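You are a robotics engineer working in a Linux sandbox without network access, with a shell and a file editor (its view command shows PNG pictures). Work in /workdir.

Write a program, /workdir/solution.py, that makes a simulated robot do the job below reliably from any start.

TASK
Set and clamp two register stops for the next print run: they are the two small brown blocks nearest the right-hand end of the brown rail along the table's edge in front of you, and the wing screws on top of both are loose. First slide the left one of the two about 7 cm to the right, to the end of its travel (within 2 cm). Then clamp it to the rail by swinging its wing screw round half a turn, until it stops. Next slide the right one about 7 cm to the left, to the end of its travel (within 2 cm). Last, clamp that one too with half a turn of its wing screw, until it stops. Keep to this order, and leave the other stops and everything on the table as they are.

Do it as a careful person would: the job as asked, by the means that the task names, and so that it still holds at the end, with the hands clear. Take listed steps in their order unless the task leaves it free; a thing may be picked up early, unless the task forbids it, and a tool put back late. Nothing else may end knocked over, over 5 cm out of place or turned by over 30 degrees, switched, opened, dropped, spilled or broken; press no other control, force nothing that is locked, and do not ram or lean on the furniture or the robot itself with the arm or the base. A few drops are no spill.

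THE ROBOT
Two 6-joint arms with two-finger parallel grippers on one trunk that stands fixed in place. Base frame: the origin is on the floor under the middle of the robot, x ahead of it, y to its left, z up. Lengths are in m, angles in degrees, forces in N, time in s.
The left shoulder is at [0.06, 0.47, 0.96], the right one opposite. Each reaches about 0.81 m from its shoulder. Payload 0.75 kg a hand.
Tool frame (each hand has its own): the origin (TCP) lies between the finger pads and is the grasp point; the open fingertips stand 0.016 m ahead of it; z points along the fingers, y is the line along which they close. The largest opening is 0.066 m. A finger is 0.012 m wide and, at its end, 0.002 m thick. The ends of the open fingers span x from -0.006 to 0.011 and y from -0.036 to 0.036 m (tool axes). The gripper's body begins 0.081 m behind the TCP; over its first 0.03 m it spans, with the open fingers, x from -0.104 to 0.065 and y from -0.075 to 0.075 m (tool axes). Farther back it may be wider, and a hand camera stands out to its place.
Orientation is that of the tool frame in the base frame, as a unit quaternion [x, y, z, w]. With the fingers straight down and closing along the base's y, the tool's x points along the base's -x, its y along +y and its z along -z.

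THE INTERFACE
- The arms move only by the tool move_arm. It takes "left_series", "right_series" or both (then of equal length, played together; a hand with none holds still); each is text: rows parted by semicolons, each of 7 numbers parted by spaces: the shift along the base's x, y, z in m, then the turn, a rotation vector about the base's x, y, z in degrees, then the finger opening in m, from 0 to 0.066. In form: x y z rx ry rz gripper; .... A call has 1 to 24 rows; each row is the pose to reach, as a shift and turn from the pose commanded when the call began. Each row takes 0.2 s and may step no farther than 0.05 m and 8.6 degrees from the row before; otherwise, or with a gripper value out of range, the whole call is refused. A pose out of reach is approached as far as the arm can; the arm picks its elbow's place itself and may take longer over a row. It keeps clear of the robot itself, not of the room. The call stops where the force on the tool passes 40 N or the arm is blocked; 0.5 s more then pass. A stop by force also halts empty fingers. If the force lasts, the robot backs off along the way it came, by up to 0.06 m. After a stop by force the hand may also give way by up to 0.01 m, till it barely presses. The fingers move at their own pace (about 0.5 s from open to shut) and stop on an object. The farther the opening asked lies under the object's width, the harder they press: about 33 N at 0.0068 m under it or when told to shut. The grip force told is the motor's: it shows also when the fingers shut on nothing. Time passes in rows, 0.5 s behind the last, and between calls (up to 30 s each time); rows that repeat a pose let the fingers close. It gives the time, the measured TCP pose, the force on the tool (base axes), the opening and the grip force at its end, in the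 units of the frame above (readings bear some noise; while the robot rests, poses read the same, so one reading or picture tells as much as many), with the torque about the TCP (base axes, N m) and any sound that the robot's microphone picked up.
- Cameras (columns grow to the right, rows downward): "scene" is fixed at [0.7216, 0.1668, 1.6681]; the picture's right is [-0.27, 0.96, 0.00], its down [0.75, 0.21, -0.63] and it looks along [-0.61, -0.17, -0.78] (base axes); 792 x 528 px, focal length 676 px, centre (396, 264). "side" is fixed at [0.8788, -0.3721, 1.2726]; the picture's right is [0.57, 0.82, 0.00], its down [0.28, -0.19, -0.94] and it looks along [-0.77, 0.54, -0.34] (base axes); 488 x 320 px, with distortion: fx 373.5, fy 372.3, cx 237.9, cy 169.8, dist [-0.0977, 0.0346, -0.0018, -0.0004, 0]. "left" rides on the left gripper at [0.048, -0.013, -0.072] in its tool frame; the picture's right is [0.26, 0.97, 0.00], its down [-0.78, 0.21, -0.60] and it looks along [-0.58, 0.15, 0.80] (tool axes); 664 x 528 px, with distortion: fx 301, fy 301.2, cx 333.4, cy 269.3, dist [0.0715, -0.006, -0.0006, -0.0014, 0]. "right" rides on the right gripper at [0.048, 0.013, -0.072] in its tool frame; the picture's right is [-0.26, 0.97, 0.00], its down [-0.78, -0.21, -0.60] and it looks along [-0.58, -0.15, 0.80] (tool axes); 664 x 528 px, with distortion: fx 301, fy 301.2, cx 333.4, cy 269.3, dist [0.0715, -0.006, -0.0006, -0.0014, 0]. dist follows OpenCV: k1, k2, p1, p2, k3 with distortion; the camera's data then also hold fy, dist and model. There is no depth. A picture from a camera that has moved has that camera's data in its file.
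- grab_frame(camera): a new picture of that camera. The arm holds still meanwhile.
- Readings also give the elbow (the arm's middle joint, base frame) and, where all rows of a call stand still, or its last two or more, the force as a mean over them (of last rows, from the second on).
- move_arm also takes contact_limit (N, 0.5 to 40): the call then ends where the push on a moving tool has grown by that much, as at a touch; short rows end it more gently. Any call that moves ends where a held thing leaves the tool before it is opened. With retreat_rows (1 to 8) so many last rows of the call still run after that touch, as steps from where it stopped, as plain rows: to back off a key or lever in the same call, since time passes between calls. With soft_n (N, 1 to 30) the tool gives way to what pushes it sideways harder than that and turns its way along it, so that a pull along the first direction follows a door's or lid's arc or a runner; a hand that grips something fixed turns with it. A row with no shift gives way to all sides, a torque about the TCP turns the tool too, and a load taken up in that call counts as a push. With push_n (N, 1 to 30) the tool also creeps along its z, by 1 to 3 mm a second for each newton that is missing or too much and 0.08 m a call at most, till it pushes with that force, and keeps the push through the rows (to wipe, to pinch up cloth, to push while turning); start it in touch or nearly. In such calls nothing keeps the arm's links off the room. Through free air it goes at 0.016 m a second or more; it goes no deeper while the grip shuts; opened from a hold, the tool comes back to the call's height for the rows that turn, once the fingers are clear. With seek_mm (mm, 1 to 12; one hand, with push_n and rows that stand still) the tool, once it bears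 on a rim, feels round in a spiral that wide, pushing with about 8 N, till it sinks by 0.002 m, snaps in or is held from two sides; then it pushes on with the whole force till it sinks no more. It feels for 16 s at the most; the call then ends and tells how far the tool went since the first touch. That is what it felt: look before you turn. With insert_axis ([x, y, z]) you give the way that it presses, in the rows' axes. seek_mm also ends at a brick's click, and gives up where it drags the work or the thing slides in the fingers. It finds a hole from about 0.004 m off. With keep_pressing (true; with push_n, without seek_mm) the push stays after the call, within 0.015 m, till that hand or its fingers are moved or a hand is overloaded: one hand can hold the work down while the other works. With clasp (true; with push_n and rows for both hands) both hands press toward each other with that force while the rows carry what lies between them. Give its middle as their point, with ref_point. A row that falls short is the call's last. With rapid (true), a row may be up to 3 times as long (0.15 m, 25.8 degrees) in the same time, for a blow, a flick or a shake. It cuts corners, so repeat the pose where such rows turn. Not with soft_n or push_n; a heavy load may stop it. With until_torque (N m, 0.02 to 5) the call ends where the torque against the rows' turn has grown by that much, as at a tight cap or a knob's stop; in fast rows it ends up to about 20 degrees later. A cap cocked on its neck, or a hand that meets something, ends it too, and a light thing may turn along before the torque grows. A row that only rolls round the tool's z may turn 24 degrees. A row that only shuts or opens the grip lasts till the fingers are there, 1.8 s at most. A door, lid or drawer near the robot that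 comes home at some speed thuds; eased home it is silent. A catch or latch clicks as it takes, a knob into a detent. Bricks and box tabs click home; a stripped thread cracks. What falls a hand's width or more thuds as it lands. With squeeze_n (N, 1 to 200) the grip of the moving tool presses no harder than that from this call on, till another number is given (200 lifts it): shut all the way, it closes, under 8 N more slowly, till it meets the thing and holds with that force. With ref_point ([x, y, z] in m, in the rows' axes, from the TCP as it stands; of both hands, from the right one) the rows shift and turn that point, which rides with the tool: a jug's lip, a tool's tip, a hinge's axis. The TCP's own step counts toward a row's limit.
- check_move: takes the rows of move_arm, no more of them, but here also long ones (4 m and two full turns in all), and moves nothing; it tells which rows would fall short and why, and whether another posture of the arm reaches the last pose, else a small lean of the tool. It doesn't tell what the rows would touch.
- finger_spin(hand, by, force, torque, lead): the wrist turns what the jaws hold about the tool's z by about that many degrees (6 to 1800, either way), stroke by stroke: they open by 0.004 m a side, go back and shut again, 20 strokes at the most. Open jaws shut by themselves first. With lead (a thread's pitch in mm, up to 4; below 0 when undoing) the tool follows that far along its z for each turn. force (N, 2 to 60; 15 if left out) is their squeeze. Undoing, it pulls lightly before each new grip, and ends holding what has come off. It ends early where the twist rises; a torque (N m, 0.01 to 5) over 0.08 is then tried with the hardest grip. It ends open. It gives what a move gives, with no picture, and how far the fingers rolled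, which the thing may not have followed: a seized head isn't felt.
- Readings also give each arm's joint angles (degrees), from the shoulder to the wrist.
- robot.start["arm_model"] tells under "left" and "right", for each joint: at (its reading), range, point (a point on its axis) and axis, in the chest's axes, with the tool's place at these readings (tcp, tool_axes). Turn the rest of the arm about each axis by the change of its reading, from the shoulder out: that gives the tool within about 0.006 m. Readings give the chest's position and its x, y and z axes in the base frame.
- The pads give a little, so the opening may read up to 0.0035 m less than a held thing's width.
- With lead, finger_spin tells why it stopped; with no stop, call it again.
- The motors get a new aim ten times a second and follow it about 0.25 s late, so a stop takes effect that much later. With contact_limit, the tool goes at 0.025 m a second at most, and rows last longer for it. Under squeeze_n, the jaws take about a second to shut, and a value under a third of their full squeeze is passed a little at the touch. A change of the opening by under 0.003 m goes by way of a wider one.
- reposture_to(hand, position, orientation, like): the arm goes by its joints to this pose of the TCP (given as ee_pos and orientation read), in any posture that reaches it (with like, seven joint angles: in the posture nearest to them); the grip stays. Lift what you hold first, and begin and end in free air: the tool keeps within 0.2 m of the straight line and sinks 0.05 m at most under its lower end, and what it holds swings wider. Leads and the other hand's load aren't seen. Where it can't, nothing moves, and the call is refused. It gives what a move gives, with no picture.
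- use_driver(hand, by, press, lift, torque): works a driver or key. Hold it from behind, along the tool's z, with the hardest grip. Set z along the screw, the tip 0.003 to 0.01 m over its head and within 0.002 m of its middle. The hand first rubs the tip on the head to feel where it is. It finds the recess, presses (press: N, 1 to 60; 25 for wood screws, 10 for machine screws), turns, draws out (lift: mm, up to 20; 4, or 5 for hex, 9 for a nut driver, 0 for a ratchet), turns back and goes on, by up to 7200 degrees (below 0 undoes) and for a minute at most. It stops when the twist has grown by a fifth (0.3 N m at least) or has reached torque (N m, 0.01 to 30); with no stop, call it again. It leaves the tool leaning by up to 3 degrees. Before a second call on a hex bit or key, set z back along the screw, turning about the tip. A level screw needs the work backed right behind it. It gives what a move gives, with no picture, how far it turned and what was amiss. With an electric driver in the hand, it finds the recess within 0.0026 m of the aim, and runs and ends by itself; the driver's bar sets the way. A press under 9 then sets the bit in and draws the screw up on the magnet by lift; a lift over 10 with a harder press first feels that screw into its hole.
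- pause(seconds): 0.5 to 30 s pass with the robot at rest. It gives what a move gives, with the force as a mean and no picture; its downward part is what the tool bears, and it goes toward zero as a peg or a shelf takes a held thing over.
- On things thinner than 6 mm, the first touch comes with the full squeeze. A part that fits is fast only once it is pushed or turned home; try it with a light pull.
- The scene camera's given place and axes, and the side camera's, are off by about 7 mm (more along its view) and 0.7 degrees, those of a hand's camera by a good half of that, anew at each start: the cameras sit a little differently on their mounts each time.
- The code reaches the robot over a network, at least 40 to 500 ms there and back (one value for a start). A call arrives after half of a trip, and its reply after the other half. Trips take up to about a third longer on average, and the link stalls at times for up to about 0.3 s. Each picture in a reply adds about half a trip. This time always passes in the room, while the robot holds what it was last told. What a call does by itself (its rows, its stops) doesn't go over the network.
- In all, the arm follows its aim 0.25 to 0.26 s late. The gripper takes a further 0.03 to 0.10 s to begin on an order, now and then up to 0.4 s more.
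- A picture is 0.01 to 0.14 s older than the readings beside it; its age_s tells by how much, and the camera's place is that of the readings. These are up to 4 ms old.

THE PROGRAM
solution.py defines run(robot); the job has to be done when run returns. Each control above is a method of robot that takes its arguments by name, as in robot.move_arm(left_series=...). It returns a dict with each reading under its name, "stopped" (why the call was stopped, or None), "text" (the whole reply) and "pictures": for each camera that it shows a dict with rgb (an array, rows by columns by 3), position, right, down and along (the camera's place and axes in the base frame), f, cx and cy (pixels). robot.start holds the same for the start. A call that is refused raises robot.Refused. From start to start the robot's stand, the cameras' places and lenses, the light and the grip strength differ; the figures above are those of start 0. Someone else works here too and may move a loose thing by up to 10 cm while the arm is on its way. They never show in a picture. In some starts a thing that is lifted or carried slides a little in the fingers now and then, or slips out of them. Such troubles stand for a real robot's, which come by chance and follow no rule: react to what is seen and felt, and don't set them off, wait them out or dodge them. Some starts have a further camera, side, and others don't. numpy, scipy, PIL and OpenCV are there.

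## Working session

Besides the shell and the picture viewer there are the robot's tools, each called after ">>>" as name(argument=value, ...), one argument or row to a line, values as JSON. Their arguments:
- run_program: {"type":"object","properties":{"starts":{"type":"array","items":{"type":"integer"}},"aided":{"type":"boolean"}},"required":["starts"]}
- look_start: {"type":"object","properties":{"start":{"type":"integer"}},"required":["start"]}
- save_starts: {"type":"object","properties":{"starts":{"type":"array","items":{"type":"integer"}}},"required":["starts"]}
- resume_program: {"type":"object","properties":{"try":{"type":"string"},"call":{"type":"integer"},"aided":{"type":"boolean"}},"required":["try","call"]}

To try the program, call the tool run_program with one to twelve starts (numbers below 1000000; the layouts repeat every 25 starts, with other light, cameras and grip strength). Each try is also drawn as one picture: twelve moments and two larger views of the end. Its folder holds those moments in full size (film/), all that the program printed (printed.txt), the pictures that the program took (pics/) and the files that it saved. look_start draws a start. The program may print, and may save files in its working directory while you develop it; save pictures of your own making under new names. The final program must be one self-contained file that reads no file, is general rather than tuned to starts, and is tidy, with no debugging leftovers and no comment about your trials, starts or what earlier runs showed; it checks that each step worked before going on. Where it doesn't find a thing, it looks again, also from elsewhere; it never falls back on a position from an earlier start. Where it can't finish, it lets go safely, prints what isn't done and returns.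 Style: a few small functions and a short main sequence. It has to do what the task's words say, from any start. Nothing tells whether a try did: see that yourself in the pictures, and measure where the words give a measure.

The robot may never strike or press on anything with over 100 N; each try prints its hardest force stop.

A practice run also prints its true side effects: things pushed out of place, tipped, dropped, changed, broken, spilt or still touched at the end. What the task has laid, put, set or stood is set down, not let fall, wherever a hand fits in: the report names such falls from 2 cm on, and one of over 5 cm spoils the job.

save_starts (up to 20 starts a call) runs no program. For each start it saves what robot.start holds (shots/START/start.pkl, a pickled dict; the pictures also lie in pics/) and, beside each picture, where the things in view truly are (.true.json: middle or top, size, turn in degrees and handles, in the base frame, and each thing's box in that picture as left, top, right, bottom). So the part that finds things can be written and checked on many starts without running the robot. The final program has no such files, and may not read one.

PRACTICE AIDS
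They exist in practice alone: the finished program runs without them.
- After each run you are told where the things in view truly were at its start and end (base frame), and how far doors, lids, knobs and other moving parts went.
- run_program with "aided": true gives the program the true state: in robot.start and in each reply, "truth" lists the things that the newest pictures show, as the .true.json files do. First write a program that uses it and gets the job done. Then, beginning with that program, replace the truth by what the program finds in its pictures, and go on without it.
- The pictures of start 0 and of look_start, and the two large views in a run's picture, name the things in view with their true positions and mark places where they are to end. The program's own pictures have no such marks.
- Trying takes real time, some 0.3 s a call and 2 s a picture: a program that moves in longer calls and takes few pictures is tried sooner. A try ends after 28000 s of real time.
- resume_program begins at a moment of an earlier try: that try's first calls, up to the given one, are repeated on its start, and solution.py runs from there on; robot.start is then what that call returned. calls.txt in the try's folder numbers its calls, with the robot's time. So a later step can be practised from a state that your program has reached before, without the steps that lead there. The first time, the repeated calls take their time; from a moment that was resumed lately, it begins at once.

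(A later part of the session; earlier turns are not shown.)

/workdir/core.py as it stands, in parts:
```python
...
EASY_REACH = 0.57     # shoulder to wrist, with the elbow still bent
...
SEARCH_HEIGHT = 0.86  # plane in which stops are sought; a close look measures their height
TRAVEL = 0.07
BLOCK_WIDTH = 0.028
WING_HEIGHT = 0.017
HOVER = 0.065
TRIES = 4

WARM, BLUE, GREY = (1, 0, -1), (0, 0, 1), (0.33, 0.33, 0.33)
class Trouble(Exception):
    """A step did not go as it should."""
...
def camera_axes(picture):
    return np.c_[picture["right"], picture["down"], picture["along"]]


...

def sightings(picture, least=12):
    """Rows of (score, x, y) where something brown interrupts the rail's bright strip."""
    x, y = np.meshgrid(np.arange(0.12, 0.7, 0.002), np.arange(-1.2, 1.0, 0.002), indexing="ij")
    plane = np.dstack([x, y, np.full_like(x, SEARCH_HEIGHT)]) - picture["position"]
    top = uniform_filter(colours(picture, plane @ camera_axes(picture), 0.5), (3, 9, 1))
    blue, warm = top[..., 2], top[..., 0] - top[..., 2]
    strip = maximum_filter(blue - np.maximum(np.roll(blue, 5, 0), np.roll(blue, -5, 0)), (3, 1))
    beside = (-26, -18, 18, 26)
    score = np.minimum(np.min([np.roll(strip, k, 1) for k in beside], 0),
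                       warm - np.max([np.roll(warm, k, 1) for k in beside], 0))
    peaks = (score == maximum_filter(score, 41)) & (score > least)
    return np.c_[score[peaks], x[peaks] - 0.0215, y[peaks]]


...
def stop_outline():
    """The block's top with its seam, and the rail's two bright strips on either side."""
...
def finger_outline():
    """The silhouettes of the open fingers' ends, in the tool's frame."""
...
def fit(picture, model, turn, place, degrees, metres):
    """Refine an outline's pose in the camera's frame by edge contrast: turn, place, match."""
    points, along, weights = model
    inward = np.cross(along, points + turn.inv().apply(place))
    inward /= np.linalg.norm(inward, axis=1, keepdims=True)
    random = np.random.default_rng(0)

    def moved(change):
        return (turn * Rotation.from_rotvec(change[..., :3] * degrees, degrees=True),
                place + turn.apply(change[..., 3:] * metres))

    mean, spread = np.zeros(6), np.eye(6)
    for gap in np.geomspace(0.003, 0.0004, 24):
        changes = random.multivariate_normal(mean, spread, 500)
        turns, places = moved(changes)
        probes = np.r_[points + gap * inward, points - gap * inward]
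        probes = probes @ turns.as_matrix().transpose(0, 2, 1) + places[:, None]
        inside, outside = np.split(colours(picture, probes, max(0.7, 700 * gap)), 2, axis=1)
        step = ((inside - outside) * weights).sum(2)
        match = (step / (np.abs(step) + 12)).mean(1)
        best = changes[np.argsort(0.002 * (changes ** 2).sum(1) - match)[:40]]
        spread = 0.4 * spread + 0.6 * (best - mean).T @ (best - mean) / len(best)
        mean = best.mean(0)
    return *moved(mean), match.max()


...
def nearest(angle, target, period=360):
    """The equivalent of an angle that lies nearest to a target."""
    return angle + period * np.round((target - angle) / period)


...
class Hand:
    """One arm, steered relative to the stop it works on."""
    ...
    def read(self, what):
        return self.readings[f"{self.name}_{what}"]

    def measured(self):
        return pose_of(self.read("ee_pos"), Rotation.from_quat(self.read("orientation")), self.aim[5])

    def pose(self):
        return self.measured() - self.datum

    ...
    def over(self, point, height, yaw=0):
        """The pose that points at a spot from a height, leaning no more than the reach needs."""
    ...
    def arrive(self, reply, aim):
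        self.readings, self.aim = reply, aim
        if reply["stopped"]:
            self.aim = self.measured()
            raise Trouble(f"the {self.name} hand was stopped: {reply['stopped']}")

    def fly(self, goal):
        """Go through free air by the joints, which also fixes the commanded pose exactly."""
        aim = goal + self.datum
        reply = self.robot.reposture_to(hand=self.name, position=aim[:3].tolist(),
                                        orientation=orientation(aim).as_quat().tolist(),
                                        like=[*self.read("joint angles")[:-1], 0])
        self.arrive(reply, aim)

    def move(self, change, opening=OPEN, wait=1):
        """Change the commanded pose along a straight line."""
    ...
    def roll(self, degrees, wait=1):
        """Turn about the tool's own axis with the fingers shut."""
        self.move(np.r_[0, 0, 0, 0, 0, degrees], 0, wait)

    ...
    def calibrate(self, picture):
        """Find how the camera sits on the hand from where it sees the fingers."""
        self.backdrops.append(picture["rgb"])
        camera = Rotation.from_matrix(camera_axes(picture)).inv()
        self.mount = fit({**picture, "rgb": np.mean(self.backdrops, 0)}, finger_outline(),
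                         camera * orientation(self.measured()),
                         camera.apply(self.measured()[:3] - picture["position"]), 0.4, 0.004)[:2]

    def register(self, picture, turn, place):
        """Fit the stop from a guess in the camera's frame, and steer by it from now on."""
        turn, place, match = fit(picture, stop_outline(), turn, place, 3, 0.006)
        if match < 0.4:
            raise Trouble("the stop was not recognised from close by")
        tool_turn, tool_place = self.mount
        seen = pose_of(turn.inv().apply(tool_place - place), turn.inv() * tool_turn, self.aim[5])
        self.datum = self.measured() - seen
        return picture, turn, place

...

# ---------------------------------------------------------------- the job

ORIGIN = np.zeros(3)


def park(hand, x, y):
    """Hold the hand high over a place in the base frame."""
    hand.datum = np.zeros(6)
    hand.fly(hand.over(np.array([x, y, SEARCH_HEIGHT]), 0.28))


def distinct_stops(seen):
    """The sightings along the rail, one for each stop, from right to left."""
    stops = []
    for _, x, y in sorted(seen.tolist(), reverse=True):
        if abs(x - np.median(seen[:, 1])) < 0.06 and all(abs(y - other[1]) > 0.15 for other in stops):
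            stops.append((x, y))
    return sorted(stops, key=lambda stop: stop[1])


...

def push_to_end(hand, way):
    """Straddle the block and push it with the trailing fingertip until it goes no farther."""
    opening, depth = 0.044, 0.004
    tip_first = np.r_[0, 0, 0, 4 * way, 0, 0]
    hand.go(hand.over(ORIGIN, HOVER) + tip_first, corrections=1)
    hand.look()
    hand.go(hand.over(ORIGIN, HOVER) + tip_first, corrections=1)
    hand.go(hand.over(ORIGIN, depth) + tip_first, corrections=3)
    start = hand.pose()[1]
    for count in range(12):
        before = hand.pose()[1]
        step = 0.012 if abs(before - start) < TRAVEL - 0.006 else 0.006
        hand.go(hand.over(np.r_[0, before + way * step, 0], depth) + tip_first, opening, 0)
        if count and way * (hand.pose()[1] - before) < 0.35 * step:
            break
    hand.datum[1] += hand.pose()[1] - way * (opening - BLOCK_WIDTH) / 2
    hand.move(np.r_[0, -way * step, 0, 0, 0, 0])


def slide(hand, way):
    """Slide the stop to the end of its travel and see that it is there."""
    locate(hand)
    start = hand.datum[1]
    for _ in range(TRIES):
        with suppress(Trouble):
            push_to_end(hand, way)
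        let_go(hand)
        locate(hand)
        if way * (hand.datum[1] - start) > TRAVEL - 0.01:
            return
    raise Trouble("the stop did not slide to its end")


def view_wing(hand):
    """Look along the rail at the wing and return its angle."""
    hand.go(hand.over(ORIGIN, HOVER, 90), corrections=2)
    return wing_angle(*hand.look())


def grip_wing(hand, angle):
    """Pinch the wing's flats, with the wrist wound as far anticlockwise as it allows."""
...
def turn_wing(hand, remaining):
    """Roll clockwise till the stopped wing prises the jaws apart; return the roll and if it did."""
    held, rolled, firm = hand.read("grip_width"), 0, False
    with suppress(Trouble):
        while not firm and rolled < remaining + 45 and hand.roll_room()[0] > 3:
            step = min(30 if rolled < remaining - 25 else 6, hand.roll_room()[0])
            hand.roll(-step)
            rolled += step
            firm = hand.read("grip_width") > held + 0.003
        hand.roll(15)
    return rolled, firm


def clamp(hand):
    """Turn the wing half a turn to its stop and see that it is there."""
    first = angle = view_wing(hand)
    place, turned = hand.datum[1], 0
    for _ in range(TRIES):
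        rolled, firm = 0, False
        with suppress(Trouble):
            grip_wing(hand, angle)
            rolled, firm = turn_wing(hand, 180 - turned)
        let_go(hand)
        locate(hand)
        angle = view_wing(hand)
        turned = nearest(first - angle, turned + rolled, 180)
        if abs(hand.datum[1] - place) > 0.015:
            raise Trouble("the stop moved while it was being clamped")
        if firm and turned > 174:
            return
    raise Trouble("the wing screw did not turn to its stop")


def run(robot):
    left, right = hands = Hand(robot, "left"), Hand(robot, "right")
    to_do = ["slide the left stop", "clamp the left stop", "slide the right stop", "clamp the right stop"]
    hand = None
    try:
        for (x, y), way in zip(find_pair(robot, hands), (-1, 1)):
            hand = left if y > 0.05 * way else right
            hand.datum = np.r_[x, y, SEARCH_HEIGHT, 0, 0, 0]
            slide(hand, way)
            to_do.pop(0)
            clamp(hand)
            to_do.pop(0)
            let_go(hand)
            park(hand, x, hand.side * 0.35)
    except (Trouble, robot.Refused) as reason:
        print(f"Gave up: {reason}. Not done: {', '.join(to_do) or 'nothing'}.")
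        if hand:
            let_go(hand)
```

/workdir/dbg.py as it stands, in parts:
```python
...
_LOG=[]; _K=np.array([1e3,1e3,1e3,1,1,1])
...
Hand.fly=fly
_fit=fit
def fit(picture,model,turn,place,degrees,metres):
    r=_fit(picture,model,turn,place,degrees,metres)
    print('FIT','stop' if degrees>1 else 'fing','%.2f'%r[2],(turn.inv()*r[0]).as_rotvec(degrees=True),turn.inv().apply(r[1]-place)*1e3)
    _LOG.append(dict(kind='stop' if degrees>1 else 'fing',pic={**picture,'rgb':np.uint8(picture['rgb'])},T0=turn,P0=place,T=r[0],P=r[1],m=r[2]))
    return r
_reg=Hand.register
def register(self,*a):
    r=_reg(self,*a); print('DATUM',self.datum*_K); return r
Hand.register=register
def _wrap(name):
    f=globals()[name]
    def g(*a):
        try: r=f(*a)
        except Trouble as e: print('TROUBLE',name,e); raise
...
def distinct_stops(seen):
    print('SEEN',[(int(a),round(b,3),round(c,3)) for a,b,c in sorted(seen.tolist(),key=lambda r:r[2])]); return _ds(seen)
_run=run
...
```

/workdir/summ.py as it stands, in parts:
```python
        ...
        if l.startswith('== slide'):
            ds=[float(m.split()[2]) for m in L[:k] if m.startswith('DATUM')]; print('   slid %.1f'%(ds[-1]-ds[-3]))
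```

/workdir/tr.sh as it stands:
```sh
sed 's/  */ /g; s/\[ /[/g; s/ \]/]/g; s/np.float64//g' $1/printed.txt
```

```bash
cd /workdir && python - <<'E'
s=open('core.py').read()
def rep(a,b):
    global s
    assert s.count(a)==1,a
    s=s.replace(a,b)
rep("def sightings(picture, least=12):","def sightings(picture):")
rep('''    score = np.minimum(np.min([np.roll(strip, k, 1) for k in beside], 0),
                       warm - np.max([np.roll(warm, k, 1) for k in beside], 0))
    peaks = (score == maximum_filter(score, 41)) & (score > least)
    return np.c_[score[peaks], x[peaks] - 0.0215, y[peaks]]
''','''    broken = np.min([np.roll(strip, k, 1) for k in beside], 0) - np.maximum(strip, 0)
    brown = warm - np.max([np.roll(warm, k, 1) for k in beside], 0)
    score = np.minimum(broken, brown)
    peaks = (score == maximum_filter(score, 41)) & (score > 14)
    return sorted(zip(score[peaks], x[peaks] - STRIP_OFFSET, y[peaks]), reverse=True)
''')
rep('''"""Rows of (score, x, y) where something brown interrupts the rail's bright strip."""''',
    '''"""(score, x, y), best first, wherever something brown breaks the rail's bright strip."""''')
rep("TRAVEL = 0.07\n","STRIP_OFFSET = 0.0215  # from the screw to the rail's bright strip\nTRAVEL = 0.07\n")
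rep("TRIES = 4\n","TRIES = 6\nORIGIN = np.zeros(3)\n")
rep("# ---------------------------------------------------------------- the job\n\nORIGIN = np.zeros(3)\n\n","# ---------------------------------------------------------------- the job\n")
rep('''        reply = self.robot.reposture_to(hand=self.name, position=aim[:3].tolist(),
                                        orientation=orientation(aim).as_quat().tolist(),
                                        like=[*self.read("joint angles")[:-1], 0])
        self.arrive(reply, aim)
''','''        try:
            self.arrive(self.robot.reposture_to(
                hand=self.name, position=aim[:3].tolist(),
                orientation=orientation(aim).as_quat().tolist(),
                like=[*self.read("joint angles")[:-1], 0]), aim)
        except self.robot.Refused:
            self.move(aim - self.aim)
''')
rep('''        self.mount = fit({**picture, "rgb": np.mean(self.backdrops, 0)}, finger_outline(),
                         camera * orientation(self.measured()),
                         camera.apply(self.measured()[:3] - picture["position"]), 0.4, 0.004)[:2]
''','''        self.mount = fit({**picture, "rgb": np.mean(self.backdrops, 0)}, finger_outline(),
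                         camera * orientation(self.measured()),
                         camera.apply(self.measured()[:3] - picture["position"]), 0.4, 0.004)
''')
rep('''    """Refine an outline's pose in the camera's frame by edge contrast: turn, place, match."""''',
    '''    """Refine an outline's turn and place in the camera's frame by the contrast of its edges."""''')
rep('''    return *moved(mean), match.max()
''','''    if match.max() < 0.4:
        raise Trouble("the picture does not show what was expected")
    return moved(mean)
''')
rep('''        turn, place, match = fit(picture, stop_outline(), turn, place, 3, 0.006)
        if match < 0.4:
            raise Trouble("the stop was not recognised from close by")
''','''        turn, place = fit(picture, stop_outline(), turn, place, 3, 0.006)
''')
i=s.index('def distinct_stops('); j=s.index('def push_to_end(')
s=s[:i]+'''def rail_x(seen):
    return np.median([x for _, x, _ in sorted(seen)[-3:]]) if seen else EASY_REACH / 2


def distinct_stops(seen):
    """The best sighting of each stop on the rail, from right to left."""
    stops = []
    for _, x, y in sorted(seen, reverse=True):
        if abs(x - rail_x(seen)) < 0.06 and all(abs(y - other) > 0.15 for _, other in stops):
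            stops.append((x, y))
    return sorted(stops, key=lambda stop: stop[1])


def find_pair(robot, left, right):
    """Survey the rail within reach; return the left and the right one of its last two stops."""
    seen = [s for name in ("scene", "left", "right") for s in sightings(robot.start["pictures"][name])]
    for stations in ((-0.2, -0.55, 0.2), (-0.1, -0.4, -0.7, 0.1, 0.4)):
        for y in stations:
            hand = left if y > 0 else right
            park(hand, rail_x(seen) - 0.02, y)
            picture = hand.picture()
            hand.backdrops.append(picture["rgb"])
            seen += sightings(picture)
        seen += sightings(robot.grab_frame(camera="scene")["pictures"]["scene"])
        stops = distinct_stops(seen)
        if len(stops) >= 2:
            return stops[1], stops[0]
    raise Trouble("the two stops were not found")


def locate(hand):
    """Find the stop again from above, from other places if need be."""
    for shift, height in ((0, 0.14), (0.04, 0.17), (-0.04, 0.17), (0, 0.22)):
        with suppress(Trouble):
            hand.fly(hand.over(np.r_[0, shift, 0], height))
            picture = hand.picture()
            hand.calibrate(picture)
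            camera = Rotation.from_matrix(camera_axes(picture)).inv()
            for _, x, y in sightings(picture):
                if np.hypot(x - hand.datum[0], y - hand.datum[1]) < 0.12:
                    guess = camera.apply(np.r_[x, y, SEARCH_HEIGHT] - picture["position"])
                    return hand.register(picture, camera, guess)
    raise Trouble("the stop was not found from above")


def let_go(hand):
    """Open the fingers and draw them back off the stop."""
    for back in (0, max(0.115 - hand.pose()[2], 0)):
        with suppress(Trouble):
            hand.move(np.r_[orientation(hand.aim).apply([0, 0, -back]), 0, 0, 0], wait=2)


'''+s[j:]
i=s.index('def slide('); j=s.index('def view_wing(')
s=s[:i]+'''def slide(hand, way):
    """Slide the stop to the end of its travel and see that it is there."""
    places = []
    for _ in range(TRIES):
        with suppress(Trouble):
            locate(hand)
            places.append(hand.datum[1])
            if way * (places[-1] - places[0]) > TRAVEL - 0.01:
                return
            push_to_end(hand, way)
        let_go(hand)
    raise Trouble("the stop was not seen to reach the end of its travel")


'''+s[j:]
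i=s.index('def clamp(')
s=s[:i]+'''def clamp(hand):
    """Turn the wing half a turn to its stop and see that it is there."""
    place, angles, turned, firm = hand.datum[1], [], 0, False
    for _ in range(TRIES):
        with suppress(Trouble):
            locate(hand)
            if abs(hand.datum[1] - place) > 0.012:
                break
            angles.append(view_wing(hand))
            turned = nearest(angles[0] - angles[-1], turned, 180)
            if firm and turned > 174:
                return
            grip_wing(hand, angles[-1])
            rolled, firm = turn_wing(hand, 180 - turned)
            turned += rolled
        let_go(hand)
    raise Trouble("the stop was not seen to be clamped at the end of its travel")


def run(robot):
    left, right = Hand(robot, "left"), Hand(robot, "right")
    to_do = [f"{verb} the {which} stop" for which in ("left", "right") for verb in ("slide", "clamp")]
    try:
        for (x, y), way in zip(find_pair(robot, left, right), (-1, 1)):
            hand = left if y > 0.05 * way else right
            hand.datum = np.r_[x, y, SEARCH_HEIGHT, 0, 0, 0]
            slide(hand, way)
            to_do.pop(0)
            clamp(hand)
            to_do.pop(0)
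            let_go(hand)
            park(hand, x, hand.side * 0.35)
    except (Trouble, robot.Refused) as reason:
        let_go(left)
        let_go(right)
        print(f"Stopped because {reason}. Not done: {', '.join(to_do) or 'nothing'}.")
'''
rep("held + 0.003\n","held + 0.0035\n")
open('core.py','w').write(s)
d=open('dbg.py').read()
d=d.replace("sorted(seen.tolist(),key","sorted(seen,key")
i=d.index('_fit=fit');j=d.index('_reg=')
d=d[:i]+'''_fit=fit
def fit(picture,model,turn,place,degrees,metres):
    kind='stop' if degrees>1 else 'fing'
    e=dict(kind=kind,pic={**picture,'rgb':np.uint8(picture['rgb'])},T0=turn,P0=place); _LOG.append(e)
    try: r=_fit(picture,model,turn,place,degrees,metres)
    except Trouble: print('TROUBLE fit',kind,_M[-1]); raise
    print('FIT',kind,'%.2f'%_M[-1],(turn.inv()*r[0]).as_rotvec(degrees=True),turn.inv().apply(r[1]-place)*1e3)
    e.update(T=r[0],P=r[1],m=_M[-1])
    return r
_M=[]
_si=sightings
def sightings(p):
    r=_si(p); print('SIGHT',[(int(a),round(b,3),round(c,3)) for a,b,c in r]); return r
'''+d[j:]
open('dbg.py','w').write(d)
E
cat > mk.sh <<'E'
sed 's/^    if match.max() < 0.4:/    _M.append(match.max())\n&/' core.py | cat - dbg.py > solution.py; python -c "import solution"
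E
sh mk.sh; sed -i 's/ds\[-1\]-ds\[-3\]/ds[-1]-ds[-3]/; s/Gave/Stopped because/' summ.py
```

```text
(no output)
```

>>> run_program(
  starts=[50,58,60,64,67,71],
)

```text
start 50: the program ran to its end; ended at 145 s after 114 calls; force stops 0; side effects: none; picture: runs/009_start50/film.png
truly, at the start (base frame, m): third near register stop middle [0.343, 0.32, 0.843], slid to -0.03 (shut -0.04, open 0.04); third near wing screw middle [0.338, 0.32, 0.875], turned to 180.0 degrees (shut 0.0, open 180.0); fourth near register stop middle [0.343, -0.18, 0.843], slid to 0.03 (shut -0.04, open 0.04); fourth near wing screw middle [0.338, -0.18, 0.875], turned to 180.0 degrees (shut 0.0, open 180.0); front panel of the third station middle [0.584, 0.294, 0.85], its own corners [[0.537, 0.444, 0.85], [0.545, 0.145, 0.85], [0.653, 0.146, 0.85], [0.653, 0.443, 0.85]], 100% lying open; front panel of the fourth station middle [0.598, -0.163, 0.85], its own corners [[0.556, -0.019, 0.85], [0.556, -0.308, 0.85], [0.666, -0.308, 0.85], [0.666, -0.019, 0.85]], 100% lying open
truly, at the end (base frame, m): third near register stop middle [0.343, 0.25, 0.843], slid to 0.04 (shut -0.04, open 0.04); third near wing screw middle [0.338, 0.25, 0.875], turned to -0.0 degrees (shut 0.0, open 180.0); fourth near register stop middle [0.343, -0.11, 0.843], slid to -0.04 (shut -0.04, open 0.04); fourth near wing screw middle [0.338, -0.11, 0.875], turned to -0.0 degrees (shut 0.0, open 180.0); front panel of the third station middle [0.584, 0.294, 0.85], its own corners [[0.537, 0.444, 0.85], [0.545, 0.145, 0.85], [0.653, 0.146, 0.85], [0.653, 0.443, 0.85]], 100% lying open; front panel of the fourth station middle [0.598, -0.163, 0.85], its own corners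 [[0.556, -0.019, 0.85], [0.556, -0.308, 0.85], [0.666, -0.308, 0.85], [0.666, -0.019, 0.85]], 100% lying open
truly, parts that move: third near register stop slides from -40 (shut) to 40 (open) mm: -30 at the start, -30 to 40 on the way, 40 at the end; third near wing screw turns from 0 (shut) to 180 (open) degrees: 180 at the start, -0.1 to 180 on the way, -0 at the end; fourth near register stop slides from -40 (shut) to 40 (open) mm: 30 at the start, -40 to 30 on the way, -40 at the end; fourth near wing screw turns from 0 (shut) to 180 (open) degrees: 180 at the start, -0 to 180 on the way, -0 at the end; second near register stop slides from -40 (shut) to 40 (open) mm: 0 at the start, 0 to 0 on the way, 0 at the end

start 58: the program ran to its end; ended at 66 s after 48 calls; force stops 1, the hardest at 40 N; side effects: none; picture: runs/009_start58/film.png
truly, at the start (base frame, m): third near register stop middle [0.443, 0.07, 0.843], slid to -0.03 (shut -0.04, open 0.04); third near wing screw middle [0.438, 0.07, 0.875], turned to 180.0 degrees (shut 0.0, open 180.0); fourth near register stop middle [0.442, -0.43, 0.843], slid to 0.03 (shut -0.04, open 0.04); fourth near wing screw middle [0.438, -0.43, 0.875], turned to 180.0 degrees (shut 0.0, open 180.0); second near wing screw middle [0.438, 0.497, 0.875], turned to 0.0 degrees (shut 0.0, open 180.0); second near register stop middle [0.443, 0.497, 0.843], slid to 0.0 (shut -0.04, open 0.04); wide squeegee middle [0.53, 0.596, 0.895], turned -91.0 degrees; front panel of the fourth station middle [0.698, -0.413, 0.85], its own corners [[0.656, -0.269, 0.85], [0.656, -0.558, 0.85], [0.765, -0.558, 0.85], [0.766, -0.269, 0.85]], 100% lying open
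truly, at the end (base frame, m): third near register stop middle [0.443, 0.024, 0.843], slid to 0.0164 (shut -0.04, open 0.04); third near wing screw middle [0.438, 0.024, 0.875], turned to 109.4 degrees (shut 0.0, open 180.0); fourth near register stop middle [0.442, -0.43, 0.843], slid to 0.03 (shut -0.04, open 0.04); fourth near wing screw middle [0.438, -0.43, 0.875], turned to 180.0 degrees (shut 0.0, open 180.0); front panel of the third station middle [0.684, 0.043, 0.85], its own corners [[0.637, 0.194, 0.85], [0.645, -0.105, 0.85], [0.753, -0.104, 0.85], [0.754, 0.193, 0.85]], 100% lying open; front panel of the fourth station middle [0.698, -0.413, 0.85], its own corners [[0.656, -0.269, 0.85], [0.656, -0.558, 0.85], [0.765, -0.558, 0.85], [0.766, -0.269, 0.85]], 100% lying open; middle panel of the third station middle [0.844, 0.039, 0.85], its own corners [[0.802, 0.188, 0.85], [0.799, -0.106, 0.85], [0.91, -0.108, 0.85], [0.916, 0.186, 0.85]], 100% lying open
truly, parts that move: third near register stop slides from -40 (shut) to 40 (open) mm: -30 at the start, -30 to 40 on the way, 16.4 at the end; third near wing screw turns from 0 (shut) to 180 (open) degrees: 180 at the start, 109.4 to 180 on the way, 109.4 at the end; fourth near register stop slides from -40 (shut) to 40 (open) mm: 30 at the start, 30 to 30 on the way, 30 at the end; fourth near wing screw turns from 0 (shut) to 180 (open) degrees: 180 at the start, 180 to 180 on the way, 180 at the end; second near wing screw turns from 0 (shut) to 180 (open) degrees: 0 at the start, 0 to 0 on the way, 0 at the end; second near register stop slides from -40 (shut) to 40 (open) mm: 0 at the start, 0 to 0 on the way, 0 at the end

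start 60: the program ran to its end; ended at 154 s after 120 calls; force stops 0; side effects: none; picture: runs/009_start60/film.png
truly, at the start (base frame, m): third near register stop middle [0.443, 0.07, 0.843], slid to -0.03 (shut -0.04, open 0.04); third near wing screw middle [0.438, 0.07, 0.875], turned to 180.0 degrees (shut 0.0, open 180.0); fourth near register stop middle [0.443, -0.43, 0.843], slid to 0.03 (shut -0.04, open 0.04); fourth near wing screw middle [0.438, -0.43, 0.875], turned to 180.0 degrees (shut 0.0, open 180.0); second near wing screw middle [0.438, 0.497, 0.875], turned to 0.0 degrees (shut 0.0, open 180.0); second near register stop middle [0.443, 0.497, 0.843], slid to 0.0 (shut -0.04, open 0.04); wide squeegee middle [0.53, 0.596, 0.895], turned -91.0 degrees
truly, at the end (base frame, m): third near register stop middle [0.443, 0.0, 0.843], slid to 0.04 (shut -0.04, open 0.04); third near wing screw middle [0.438, 0.0, 0.875], turned to -0.0 degrees (shut 0.0, open 180.0); fourth near register stop middle [0.443, -0.36, 0.843], slid to -0.04 (shut -0.04, open 0.04); fourth near wing screw middle [0.438, -0.36, 0.875], turned to -0.1 degrees (shut 0.0, open 180.0); second near register stop middle [0.443, 0.497, 0.843], slid to 0.0 (shut -0.04, open 0.04); wide squeegee middle [0.53, 0.596, 0.895], turned -91.0 degrees; front panel of the fourth station middle [0.698, -0.413, 0.85], its own corners [[0.656, -0.269, 0.85], [0.656, -0.558, 0.85], [0.766, -0.558, 0.85], [0.766, -0.269, 0.85]], 100% lying open
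truly, parts that move: third near register stop slides from -40 (shut) to 40 (open) mm: -30 at the start, -30 to 40 on the way, 40 at the end; third near wing screw turns from 0 (shut) to 180 (open) degrees: 180 at the start, -0.1 to 180 on the way, -0 at the end; fourth near register stop slides from -40 (shut) to 40 (open) mm: 30 at the start, -40 to 30 on the way, -40 at the end; fourth near wing screw turns from 0 (shut) to 180 (open) degrees: 180 at the start, -0.1 to 180 on the way, -0.1 at the end; second near wing screw turns from 0 (shut) to 180 (open) degrees: 0 at the start, 0 to 0 on the way, 0 at the end; second near register stop slides from -40 (shut) to 40 (open) mm: 0 at the start, 0 to 0 on the way, 0 at the end

start 64: the program ran to its end; ended at 188 s after 141 calls; force stops 0; side effects: none; picture: runs/009_start64/film.png
truly, at the start (base frame, m): third near register stop middle [0.443, 0.07, 0.843], slid to -0.03 (shut -0.04, open 0.04); third near wing screw middle [0.438, 0.07, 0.875], turned to 180.0 degrees (shut 0.0, open 180.0); fourth near register stop middle [0.442, -0.43, 0.843], slid to 0.03 (shut -0.04, open 0.04); fourth near wing screw middle [0.438, -0.43, 0.875], turned to 180.0 degrees (shut 0.0, open 180.0)
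truly, at the end (base frame, m): third near register stop middle [0.443, 0.0, 0.843], slid to 0.04 (shut -0.04, open 0.04); third near wing screw middle [0.438, 0.0, 0.875], turned to 13.0 degrees (shut 0.0, open 180.0); fourth near register stop middle [0.442, -0.43, 0.843], slid to 0.03 (shut -0.04, open 0.04); fourth near wing screw middle [0.438, -0.43, 0.875], turned to 180.0 degrees (shut 0.0, open 180.0); front panel of the third station middle [0.684, 0.043, 0.85], its own corners [[0.637, 0.194, 0.85], [0.645, -0.105, 0.85], [0.753, -0.104, 0.85], [0.754, 0.193, 0.85]], 100% lying open; front panel of the fourth station middle [0.698, -0.413, 0.85], its own corners [[0.656, -0.269, 0.85], [0.656, -0.558, 0.85], [0.765, -0.558, 0.85], [0.766, -0.269, 0.85]], 100% lying open; middle panel of the third station middle [0.844, 0.039, 0.85], its own corners [[0.802, 0.188, 0.85], [0.799, -0.106, 0.85], [0.91, -0.108, 0.85], [0.916, 0.186, 0.85]], 100% lying open
truly, parts that move: third near register stop slides from -40 (shut) to 40 (open) mm: -30 at the start, -30 to 40 on the way, 40 at the end; third near wing screw turns from 0 (shut) to 180 (open) degrees: 180 at the start, 13 to 180 on the way, 13 at the end; fourth near register stop slides from -40 (shut) to 40 (open) mm: 30 at the start, 30 to 30 on the way, 30 at the end; fourth near wing screw turns from 0 (shut) to 180 (open) degrees: 180 at the start, 180 to 180 on the way, 180 at the end; second near wing screw turns from 0 (shut) to 180 (open) degrees: 0 at the start, 0 to 0 on the way, 0 at the end; second near register stop slides from -40 (shut) to 40 (open) mm: 0 at the start, 0 to 0 on the way, 0 at the end

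start 67: the program ran to its end; ended at 168 s after 132 calls; force stops 0; side effects: none; picture: runs/009_start67/film.png
truly, at the start (base frame, m): third near register stop middle [0.243, 0.27, 0.843], slid to -0.03 (shut -0.04, open 0.04); third near wing screw middle [0.238, 0.27, 0.875], turned to 180.0 degrees (shut 0.0, open 180.0); fourth near register stop middle [0.243, -0.23, 0.843], slid to 0.03 (shut -0.04, open 0.04); fourth near wing screw middle [0.238, -0.23, 0.875], turned to 180.0 degrees (shut 0.0, open 180.0); front panel of the third station middle [0.484, 0.243, 0.85], its own corners [[0.437, 0.394, 0.85], [0.445, 0.095, 0.85], [0.553, 0.096, 0.85], [0.554, 0.393, 0.85]], 100% lying open; front panel of the fourth station middle [0.498, -0.213, 0.85], its own corners [[0.456, -0.069, 0.85], [0.456, -0.358, 0.85], [0.565, -0.358, 0.85], [0.566, -0.069, 0.85]], 100% lying open; middle panel of the third station middle [0.644, 0.239, 0.85], its own corners [[0.602, 0.388, 0.85], [0.599, 0.094, 0.85], [0.71, 0.092, 0.85], [0.716, 0.386, 0.85]], 100% lying open
truly, at the end (base frame, m): third near register stop middle [0.243, 0.2, 0.843], slid to 0.04 (shut -0.04, open 0.04); third near wing screw middle [0.238, 0.2, 0.875], turned to -0.1 degrees (shut 0.0, open 180.0); fourth near register stop middle [0.243, -0.16, 0.843], slid to -0.04 (shut -0.04, open 0.04); fourth near wing screw middle [0.238, -0.16, 0.875], turned to -0.0 degrees (shut 0.0, open 180.0); front panel of the third station middle [0.484, 0.243, 0.85], its own corners [[0.437, 0.394, 0.85], [0.445, 0.095, 0.85], [0.553, 0.096, 0.85], [0.554, 0.393, 0.85]], 100% lying open; front panel of the fourth station middle [0.498, -0.213, 0.85], its own corners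 [[0.456, -0.069, 0.85], [0.456, -0.358, 0.85], [0.565, -0.358, 0.85], [0.566, -0.069, 0.85]], 100% lying open; second near wing screw middle [0.238, 0.697, 0.875], turned to 0.0 degrees (shut 0.0, open 180.0)
truly, parts that move: third near register stop slides from -40 (shut) to 40 (open) mm: -30 at the start, -30 to 40 on the way, 40 at the end; third near wing screw turns from 0 (shut) to 180 (open) degrees: 180 at the start, -0.1 to 180 on the way, -0.1 at the end; fourth near register stop slides from -40 (shut) to 40 (open) mm: 30 at the start, -40 to 30 on the way, -40 at the end; fourth near wing screw turns from 0 (shut) to 180 (open) degrees: 180 at the start, -0 to 180 on the way, -0 at the end; second near register stop slides from -40 (shut) to 40 (open) mm: 0 at the start, 0 to 0 on the way, 0 at the end; second near wing screw turns from 0 (shut) to 180 (open) degrees: 0 at the start, 0 to 0 on the way, 0 at the end

start 71: the program ran to its end; ended at 155 s after 111 calls; force stops 0; side effects: none; picture: runs/009_start71/film.png
truly, at the start (base frame, m): third near register stop middle [0.293, 0.12, 0.843], slid to -0.03 (shut -0.04, open 0.04); third near wing screw middle [0.288, 0.12, 0.875], turned to 180.0 degrees (shut 0.0, open 180.0); fourth near register stop middle [0.293, -0.38, 0.843], slid to 0.03 (shut -0.04, open 0.04); fourth near wing screw middle [0.288, -0.38, 0.875], turned to 180.0 degrees (shut 0.0, open 180.0); second near wing screw middle [0.288, 0.547, 0.875], turned to 0.0 degrees (shut 0.0, open 180.0); second near register stop middle [0.293, 0.547, 0.843], slid to 0.0 (shut -0.04, open 0.04); wide squeegee middle [0.38, 0.646, 0.895], turned -91.0 degrees; front panel of the fourth station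 middle [0.548, -0.363, 0.85], its own corners [[0.506, -0.219, 0.85], [0.506, -0.508, 0.85], [0.616, -0.508, 0.85], [0.616, -0.219, 0.85]], 100% lying open
truly, at the end (base frame, m): third near register stop middle [0.293, 0.051, 0.843], slid to 0.0389 (shut -0.04, open 0.04); third near wing screw middle [0.288, 0.051, 0.875], turned to -0.0 degrees (shut 0.0, open 180.0); fourth near register stop middle [0.293, -0.31, 0.843], slid to -0.04 (shut -0.04, open 0.04); fourth near wing screw middle [0.288, -0.31, 0.875], turned to -0.1 degrees (shut 0.0, open 180.0); second near wing screw middle [0.288, 0.547, 0.875], turned to 0.0 degrees (shut 0.0, open 180.0); second near register stop middle [0.293, 0.547, 0.843], slid to 0.0 (shut -0.04, open 0.04); front panel of the fourth station middle [0.548, -0.363, 0.85], its own corners [[0.506, -0.219, 0.85], [0.506, -0.508, 0.85], [0.616, -0.508, 0.85], [0.616, -0.219, 0.85]], 100% lying open; wide squeegee middle [0.38, 0.646, 0.895], turned -91.0 degrees
truly, parts that move: third near register stop slides from -40 (shut) to 40 (open) mm: -30 at the start, -30 to 40 on the way, 38.9 at the end; third near wing screw turns from 0 (shut) to 180 (open) degrees: 180 at the start, -0 to 180 on the way, -0 at the end; fourth near register stop slides from -40 (shut) to 40 (open) mm: 30 at the start, -40 to 30 on the way, -40 at the end; fourth near wing screw turns from 0 (shut) to 180 (open) degrees: 180 at the start, -0.1 to 180 on the way, -0.1 at the end; second near wing screw turns from 0 (shut) to 180 (open) degrees: 0 at the start, 0 to 0 on the way, 0 at the end; second near register stop slides from -40 (shut) to 40 (open) mm: 0 at the start, 0 to 0 on the way, 0 at the end
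```

```bash
cd /workdir && python summ.py runs/009_start{58,64,60,67} | cut -c1-200; ./tr.sh runs/009_start58 | grep -A14 "== view_wing" | cut -c1-170 | head -16
```

```text
## runs/009_start58 fing 0.73 stop 0.49 wing ['-13.0'] maxF 37
   slid -70.4
   pre  l t47 [-1. 1.6 22.2 -10.5 -8.5 76.8] F [-5.1 6.5 6.5] Tz -0.02 g 25.8 0 []
   grip l t49 [-3.3 -0.1 21.4 -10.7 -7.8 76.7] F [-5.6 4.9 6.8] Tz 0.02 g 7.6 27 []
  !! l t54 [-7.7 2.8 21.3 -9.6 -7. 9.] lag [0. 0. 0. 0. 0. 0.] F [-5.1 5.4 -0.8] Tz -0.02 g 7.0 26 [] stopped in row 3 (left hand): the force on the tool passed its limit at 40 N (the readings are fro
   turn (60, False) -0.02/25.8/[ 0.02/7.6/[ 0.15/7.8/[ 0.17/7.6/[
  !! TROUBLE clamp the stop was not seen to be clamped at the end of its travel
  !! Stopped because the stop was not seen to be clamped at the end of its travel. Not done: clamp the left stop, slide the right stop, clamp the right stop.
## runs/009_start64 fing 0.75 stop 0.52 wing ['-13.0', '0.5', '1.0', '-1.0', '0.0', '-0.5'] maxF 32
   slid -70.5
   pre  l t43 [0.1 0.1 22. -10.1 -8.4 77.] F [-8.4 10.5 5.7] Tz -0.02 g 25.8 0 []
   grip l t45 [-2.5 -0.8 20.8 -10.2 -7.9 77.1] F [6.6 -8.9 12.6] Tz 0.02 g 8.3 22 []
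   turn (192, True) 0.12/6.4/[ 0.26/7.0/[ 0.41/8.8/[ 0.42/10.4/[ 0.54/11.9/[
   pre  l t78 [-0.7 2.3 21.2 -10. -8.3 90.4] F [-18.5 22.9 1.] Tz -0.04 g 25.8 1 []
   grip l t80 [-1.6 1.6 20.2 -9.7 -8. 90.5] F [-18.9 21.6 2.] Tz -0.02 g 8.2 22 []
   turn (24, True) 0.29/9.0/[ 0.40/10.1/[ 0.38/11.3/[ 0.44/12.6/[
   pre  l t102 [0.8 0.7 21.9 -10.5 -8.5 91.2] F [13.6 -15.2 14.2] Tz -0.08 g 26.2 0 []
   grip l t103 [-1.7 -0. 21.2 -10.4 -8.3 91.3] F [-10.4 10. 4.6] Tz -0.04 g 8.2 22 []
   turn (24, True) 0.29/8.9/[ 0.48/10.1/[ 0.53/11.5/[ 0.42/12.8/[
   pre  l t125 [0.3 -0.7 21.7 -10.5 -8.4 88.6] F [7. -9.7 10.2] Tz -0.01 g 25.8 0 []
   grip l t127 [-1.8 -1.2 21.2 -10.5 -8. 88.8] F [-5.4 4.3 3.6] Tz 0.05 g 8.0 22 []
   turn (24, True) 0.38/8.6/[ 0.36/10.2/[ 0.25/11.4/[ 0.38/12.1/[
   pre  l t149 [0.1 -0.4 21.5 -10.3 -8.1 90.1] F [0.2 -0.9 6.3] Tz -0.03 g 25.9 0 []
   grip l t150 [-1.2 -0.7 21. -10.2 -7.7 90.2] F [-9.6 9.8 4.4] Tz -0.02 g 8.0 22 []
   turn (24, True) 0.39/8.6/[ 0.37/10.0/[ 0.30/11.4/[ 0.39/12.6/[
   pre  l t171 [-0.1 0.5 21.8 -10.3 -8.1 89.7] F [-12.1 13.3 2.8] Tz 0.02 g 25.8 0 []
   grip l t173 [-1.5 0.7 20.7 -9.9 -7.5 89.9] F [-15.8 18.3 2.7] Tz 0.03 g 8.2 22 []
   turn (24, True) 0.36/8.9/[ 0.38/10.0/[ 0.38/11.2/[ 0.38/12.6/[
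  !! TROUBLE clamp the stop was not seen to be clamped at the end of its travel
  !! Stopped because the stop was not seen to be clamped at the end of its travel. Not done: clamp the left stop, slide the right stop, clamp the right stop.
## runs/009_start60 fing 0.71 stop 0.5 wing ['-13.0', '-13.5', '0.0', '0.0'] maxF 26
   slid -70.5
   pre  l t44 [-1.3 2.2 22. -10.6 -8.4 77.] F [-14.5 18.6 4.3] Tz -0.04 g 26.1 1 []
   grip l t46 [-2.2 2. 20.6 -10.5 -8.1 77.1] F [-7.9 10.1 8.2] Tz 0.00 g 8.3 33 []
   turn (210, True) 0.63/9.2/[ 0.65/9.9/[ 0.71/10.2/[ 0.97/11.6/[ 1.15/13.5/[
   slid 73.5
   pre  r t120 [0.4 -0.6 19.4 0.3 -0.3 89.9] F [-0.4 1.1 5.5] Tz 0.02 g 26.1 0 []
   grip r t122 [-0.7 -0.9 19.2 0.3 -0. 89.9] F [-1.4 -0.5 6.7] Tz -0.01 g 7.6 33 []
   turn (210, True) 0.51/8.9/[ 0.58/9.2/[ 0.73/9.2/[ 1.02/10.6/[ 1.26/12.5/[
## runs/009_start67 fing 0.75 stop 0.52 wing ['-12.000000000000002', '-14.0', '0.0', '-1.0', '-0.5'] maxF 25
   slid -70.1
   pre  l t41 [0.1 -1. 20.4 -0.2 0.1 78.] F [1.5 -2.5 7.1] Tz -0.03 g 26.1 0 []
   grip l t42 [-0.6 -0.9 20. 0. 0.2 78.] F [-1.4 0.7 9.4] Tz 0.01 g 7.6 27 []
   turn (210, True) 0.51/9.2/[ 0.57/9.2/[ 0.73/9.6/[ 0.74/10.6/[ 0.95/12.5/[
   slid 70.6
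   pre  r t110 [0.4 -0. 19.7 0. -0.4 89.5] F [2.4 1. 6.3] Tz -0.04 g 26.1 0 []
   grip r t111 [-0.5 0.1 19.1 -0. -0.2 89.6] F [-1.5 -3.1 6.2] Tz -0.13 g 7.6 27 []
   turn (204, False) 0.54/8.9/[ 0.56/8.9/[ 0.56/8.9/[ 0.72/9.2/[ 0.89/10.9/[
   pre  r t144 [-0.9 0.1 19.3 -0.1 -0. 89.3] F [-2.6 -3. 2.7] Tz 0.01 g 25.7 0 []
   grip r t145 [-1.1 -0.1 19.3 -0.2 0.1 89.5] F [-3.5 -4.2 5.] Tz -0.01 g 7.6 27 []
   turn (30, True) 0.20/7.6/[ 0.43/8.3/[ 0.60/9.2/[ 0.97/10.9/[ 1.13/12.9/[
== view_wing -13.0
 l t46 [-6.3 9.2 62.7 -10.4 -8.6 77.6] lag [-1.3 2.4 -7.8 0.9 0.4 0.4] F [-18.3 21. -4.5] Tz 0.06 g 25.6 0 [] 
 l t47 [-1. 1.6 22.2 -10.5 -8.5 76.8] lag [-1.8 3.4 -5.5 0.9 0.4 0.2] F [-5.1 6.5 6.5] Tz -0.02 g 25.8 0 [] 
 l t49 [-3.3 -0.1 21.4 -10.7 -7.8 76.7] lag [-4.1 1.7 -6.3 0.7 1.1 0.1] F [-5.6 4.9 6.8] Tz 0.02 g 7.6 27 [] 
== grip_wing None
 l t51 [-5.1 0.2 21.4 -10.5 -7.5 47.5] lag [-5.9 2. -6.3 0.9 1.3 0.9] F [-12.2 13.2 6.6] Tz 0.15 g 7.8 26 [] 
 l t53 [-6.8 2. 20.9 -10. -7.2 17.6] lag [-7.6 3.8 -6.8 1.4 1.7 1.] F [-24.9 26.8 4.5] Tz 0.17 g 7.6 25 [] 
 l t54 [-7.7 2.8 21.3 -9.6 -7. 9.] lag [0. 0. 0. 0. 0. 0.] F [-5.1 5.4 -0.8] Tz -0.02 g 7.0 26 [] stopped in row 3 (left hand): the force on the tool passed its limit at 
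== turn_wing (60, False)
 l t56 [-4.9 1.9 25.3 -10.3 -7.6 8.9] lag [2.8 -0.9 4. -0.7 -0.6 -0.2] F [16.4 -19.4 8.7] Tz -0.07 g 65.2 0 [] 
 l t59 [-14.6 14.7 92.8 -8.4 -5.9 9.3] lag [0.5 -3.2 -20.7 1.2 1.1 0.2] F [0.6 -1.4 -7.2] Tz -0.02 g 65.6 0 [] 
 l t60 fly [415.4 25.3 998.3 -11.1 -6.6 -0.4] lag [-0.4 -1. -29.4 2.2 2.1 0.3] [50.7, 39.3, 0.0, 48.5, 2.2, 82.6, 50.8] 
FIT fing 0.77 [0.3 -0.1 -0.5] [1.1 0.1 0.2]
SIGHT [(34, (0.435), (0.022))]
FIT stop 0.57 [-2.1 1. -0.8] [-0.1 -3.6 0.1]
```

```bash
cd /workdir && ./tr.sh runs/009_start64 | awk '/== slide/{f=1} f' | head -48 | cut -c1-150; sed -n 36,66p runs/009_start64/calls.txt | tr '\n' ';'
```

```text
== slide None
 l t33 fly [416.6 26.1 995.1 -13.5 -6.6 1.7] lag [-0.9 2.2 -8. 0.6 0.4 0.] [49.9, 34.6, 0.0, 53.9, 3.6, 77.7, 52.0] 
FIT fing 0.79 [0.1 -0.3 -0.3] [3.5 2.5 0.]
SIGHT [(39, (0.427), (0.0))]
FIT stop 0.59 [-3.1 2.5 1.3] [3.8 -3.9 -1.8]
DATUM [438.8 0.4 858.4 -2.7 2.5 1.6]
 l t37 [-9.6 10.8 63.2 -9.1 -7.4 89.9] lag [-1.8 2.3 -8.3 1. 0.7 -0.1] F [-18.8 22.7 -4.7] Tz 0.02 g 65.9 0 [] 
FIT stop 0.58 [0.1 0.4 0.4] [-1. 0.9 4.1]
DATUM [438.1 1.1 862.6 -2.6 2.8 2.1]
== view_wing -13.0
 l t38 [-7.7 7.3 59.9 -10.1 -8.1 77.5] lag [-2.6 1.2 -12.1 1.1 0.7 0.4] F [1. -1.3 2.7] Tz 0.00 g 25.9 0 [] 
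 l t40 [-7.1 9.1 59.8 -10. -7.6 77.] lag [-2.9 1.9 -16.1 1.3 1.2 0.4] F [-14.4 14.5 -5.] Tz 0.02 g 25.9 0 [] 
 l t41 [-5.7 9.6 64.3 -9.9 -8.1 76.9] lag [-1.7 3.1 -15.5 1.5 1.3 0.3] F [-13.5 15.9 -6.2] Tz 0.00 g 25.9 0 [] 
 l t42 [0.7 -0.8 31.5 -10.7 -8.9 76.8] lag [-0.6 1.8 -3.9 0.7 0.4 0.1] F [3.2 -3.8 5.4] Tz -0.04 g 25.9 0 [] 
 l t43 [0.1 0.1 22. -10.1 -8.4 77.] lag [-0. 1.3 -1.8 0.5 0.1 0.1] F [-8.4 10.5 5.7] Tz -0.02 g 25.8 0 [] 
 l t45 [-2.5 -0.8 20.8 -10.2 -7.9 77.1] lag [-2.6 0.4 -3. 0.4 0.6 0.2] F [6.6 -8.9 12.6] Tz 0.02 g 8.3 22 [] 
== grip_wing None
 l t46 [-3.9 -0.4 20.8 -10.1 -7.7 47.6] lag [-4. 0.8 -3. 0.5 0.8 0.7] F [2.7 -3.2 13.5] Tz 0.18 g 8.6 22 [] 
 l t48 [-5.2 0.5 20.8 -9.8 -7.2 18.3] lag [-5.3 1.7 -3. 0.8 1.2 1.4] F [-10.5 10.1 10.5] Tz 0.27 g 8.3 22 [] 
 l t50 [-6.5 2.7 21. -9.2 -6.9 -12.1] lag [-6.6 3.9 -2.8 1.5 1.5 1.1] F [-18.5 20.3 9.2] Tz 0.20 g 7.2 22 [] 
 l t51 [-5.1 5.3 20.7 -9. -7. -42.5] lag [-5.2 6.5 -3.1 1.6 1.4 0.6] F [-19.2 22.9 11.9] Tz 0.12 g 6.4 22 [] 
 l t53 [-3.3 6.3 21.1 -8.9 -7.1 -71.5] lag [-3.4 7.5 -2.7 1.7 1.3 1.7] F [-6.9 11.4 15.] Tz 0.26 g 7.0 22 [] 
 l t55 [-1.7 6.6 21.1 -9. -7.3 -100.5] lag [-1.8 7.8 -2.7 1.6 1.1 2.6] F [-12.5 16.7 10.3] Tz 0.41 g 8.8 22 [] 
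 l t56 [-1.6 6.1 21.1 -9.1 -7.3 -106.8] lag [-1.7 7.3 -2.7 1.5 1.1 2.4] F [0.1 0.9 16.5] Tz 0.42 g 10.4 22 [] 
 l t57 [-1.6 5.6 21.3 -9.3 -7.3 -112.4] lag [-1.7 6.8 -2.5 1.4 1.1 2.8] F [-14. 18.4 9.4] Tz 0.54 g 11.9 22 [] 
 l t58 [-1.3 6.7 20.7 -9.1 -7.3 -99.3] lag [-1.4 7.9 -3.1 1.5 1.2 0.8] F [-1.6 4.7 16.6] Tz 0.11 g 8.2 22 [] 
== turn_wing (192, True)
 l t60 [-0.2 -0.1 18.5 -10.1 -8. -100.] lag [-0.3 1.1 -5.3 0.6 0.4 0.1] F [4.7 -6.2 5.9] Tz -0.03 g 65.6 0 [] 
 l t62 [-10.5 22.2 80.2 -7.9 -6.1 -99.8] lag [-1.3 2. -34.9 2.7 2.3 0.3] F [-1.2 0.8 -8.6] Tz 0.04 g 65.6 0 [] 
 l t64 fly [416.7 27.3 998.4 -13.5 -6. 2.1] lag [1.6 0.2 -28.9 2.4 1.7 0.4] [49.6, 37.7, 0.0, 51.6, 4.0, 79.6, 52.1] 
FIT fing 0.79 [0.2 -0.3 -0.3] [3.6 2.2 -0.2]
SIGHT [(42, (0.429), (-0.002))]
FIT stop 0.59 [-2.6 2.3 1.6] [2.5 -0.8 -0.2]
DATUM [438.1 -0.3 859.6 -2.3 2.2 1.6]
 l t68 [-11.4 12.2 88.7 -11.7 -8.9 89.4] lag [-1.1 1.8 -3.8 0.3 0.5 -0.2] F [0.7 -0.2 5.7] Tz -0.07 g 65.6 0 [] 
 l t70 [-9.1 10.6 59.3 -9.2 -7.5 90.4] lag [-1.6 1.7 -8.1 0.7 0.7 0.2] F [-19.2 22. -3.2] Tz 0.03 g 65.6 0 [] 
 l t70 [-8.4 10.8 61.1 -9.2 -7.6 90.] lag [-1.3 1.9 -10.5 1. 0.8 0.2] F [-0.8 1. 2.6] Tz 0.00 g 65.6 0 [] 
FIT stop 0.58 [0.1 0.6 0.4] [-0.8 1.4 3.]
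DATUM [437.9 0.9 862.8 -2.1 2.8 2.1]
== view_wing 0.5
 l t72 [-8.4 8.3 58.1 -9.6 -8.1 90.4] lag [-2.8 1.7 -16.1 1.7 1. 0.1] F [-6.5 6.5 -0.8] Tz -0.05 g 25.6 0 [] 
 l t73 [-6.1 7.4 59.9 -10.4 -8.2 90.7] lag [-2. 0.6 -19.9 1.7 1. 0.2] F [10.1 -12.5 2.7] Tz 0.00 g 25.6 0 [] 
 l t74 [-6.5 8.5 59.7 -10.1 -8. 90.6] lag [-1.6 0.6 -23.9 1.9 1.4 0.4] F [1.5 -4.2 -3.1] Tz 0.02 g 25.6 0 [] 
 l t75 [-6.9 9.2 60.5 -10. -7.8 90.6] lag [-1.5 1.3 -27.1 2.2 1.9 0.5] F [-3.3 2.8 -5.8] Tz 0.01 g 25.6 0 [] 
 l t77 [0.7 0.2 43. -11.8 -9.4 90.1] lag [-0.4 1. -4. 0.4 0.4 0.1] F [3.6 -4.4 7.] Tz 0.01 g 25.6 0 [] 
 l t78 [-0.7 2.3 21.2 -10. -8.3 90.4] lag [-0.7 2.8 -2.7 0.4 0.2 0.] F [-18.5 22.9 1.] Tz -0.04 g 25.8 1 [] 
 l t80 [-1.6 1.6 20.2 -9.7 -8. 90.5] lag [-1.6 2.1 -3.7 0.6 0.4 0.2] F [-18.9 21.6 2.] Tz -0.02 g 8.2 22 [] 
== grip_wing None
36 40.6 s move_arm;37 42.2 s move_arm;38 43.2 s move_arm;39 44.9 s move_arm;40 46.5 s move_arm;41 48.1 s move_arm;42 49.7 s move_arm;43 51.3 s move_arm;44 53.0 s move_arm;45 54.6 s move_arm;46 55.6 s move_arm;47 56.6 s move_arm;48 57.9 s move_arm;49 59.5 s move_arm;50 62.1 s move_arm;51 64.2 s reposture_to;52 64.4 s grab_frame;53 68.0 s move_arm;54 69.5 s move_arm;55 70.5 s move_arm;56 70.6 s grab_frame;57 71.9 s move_arm;58 73.0 s move_arm;59 74.0 s move_arm;60 75.0 s move_arm;61 76.6 s move_arm;62 77.9 s move_arm;63 79.5 s move_arm;64 80.5 s move_arm;65 81.5 s move_arm;66 82.6 s move_arm;
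```

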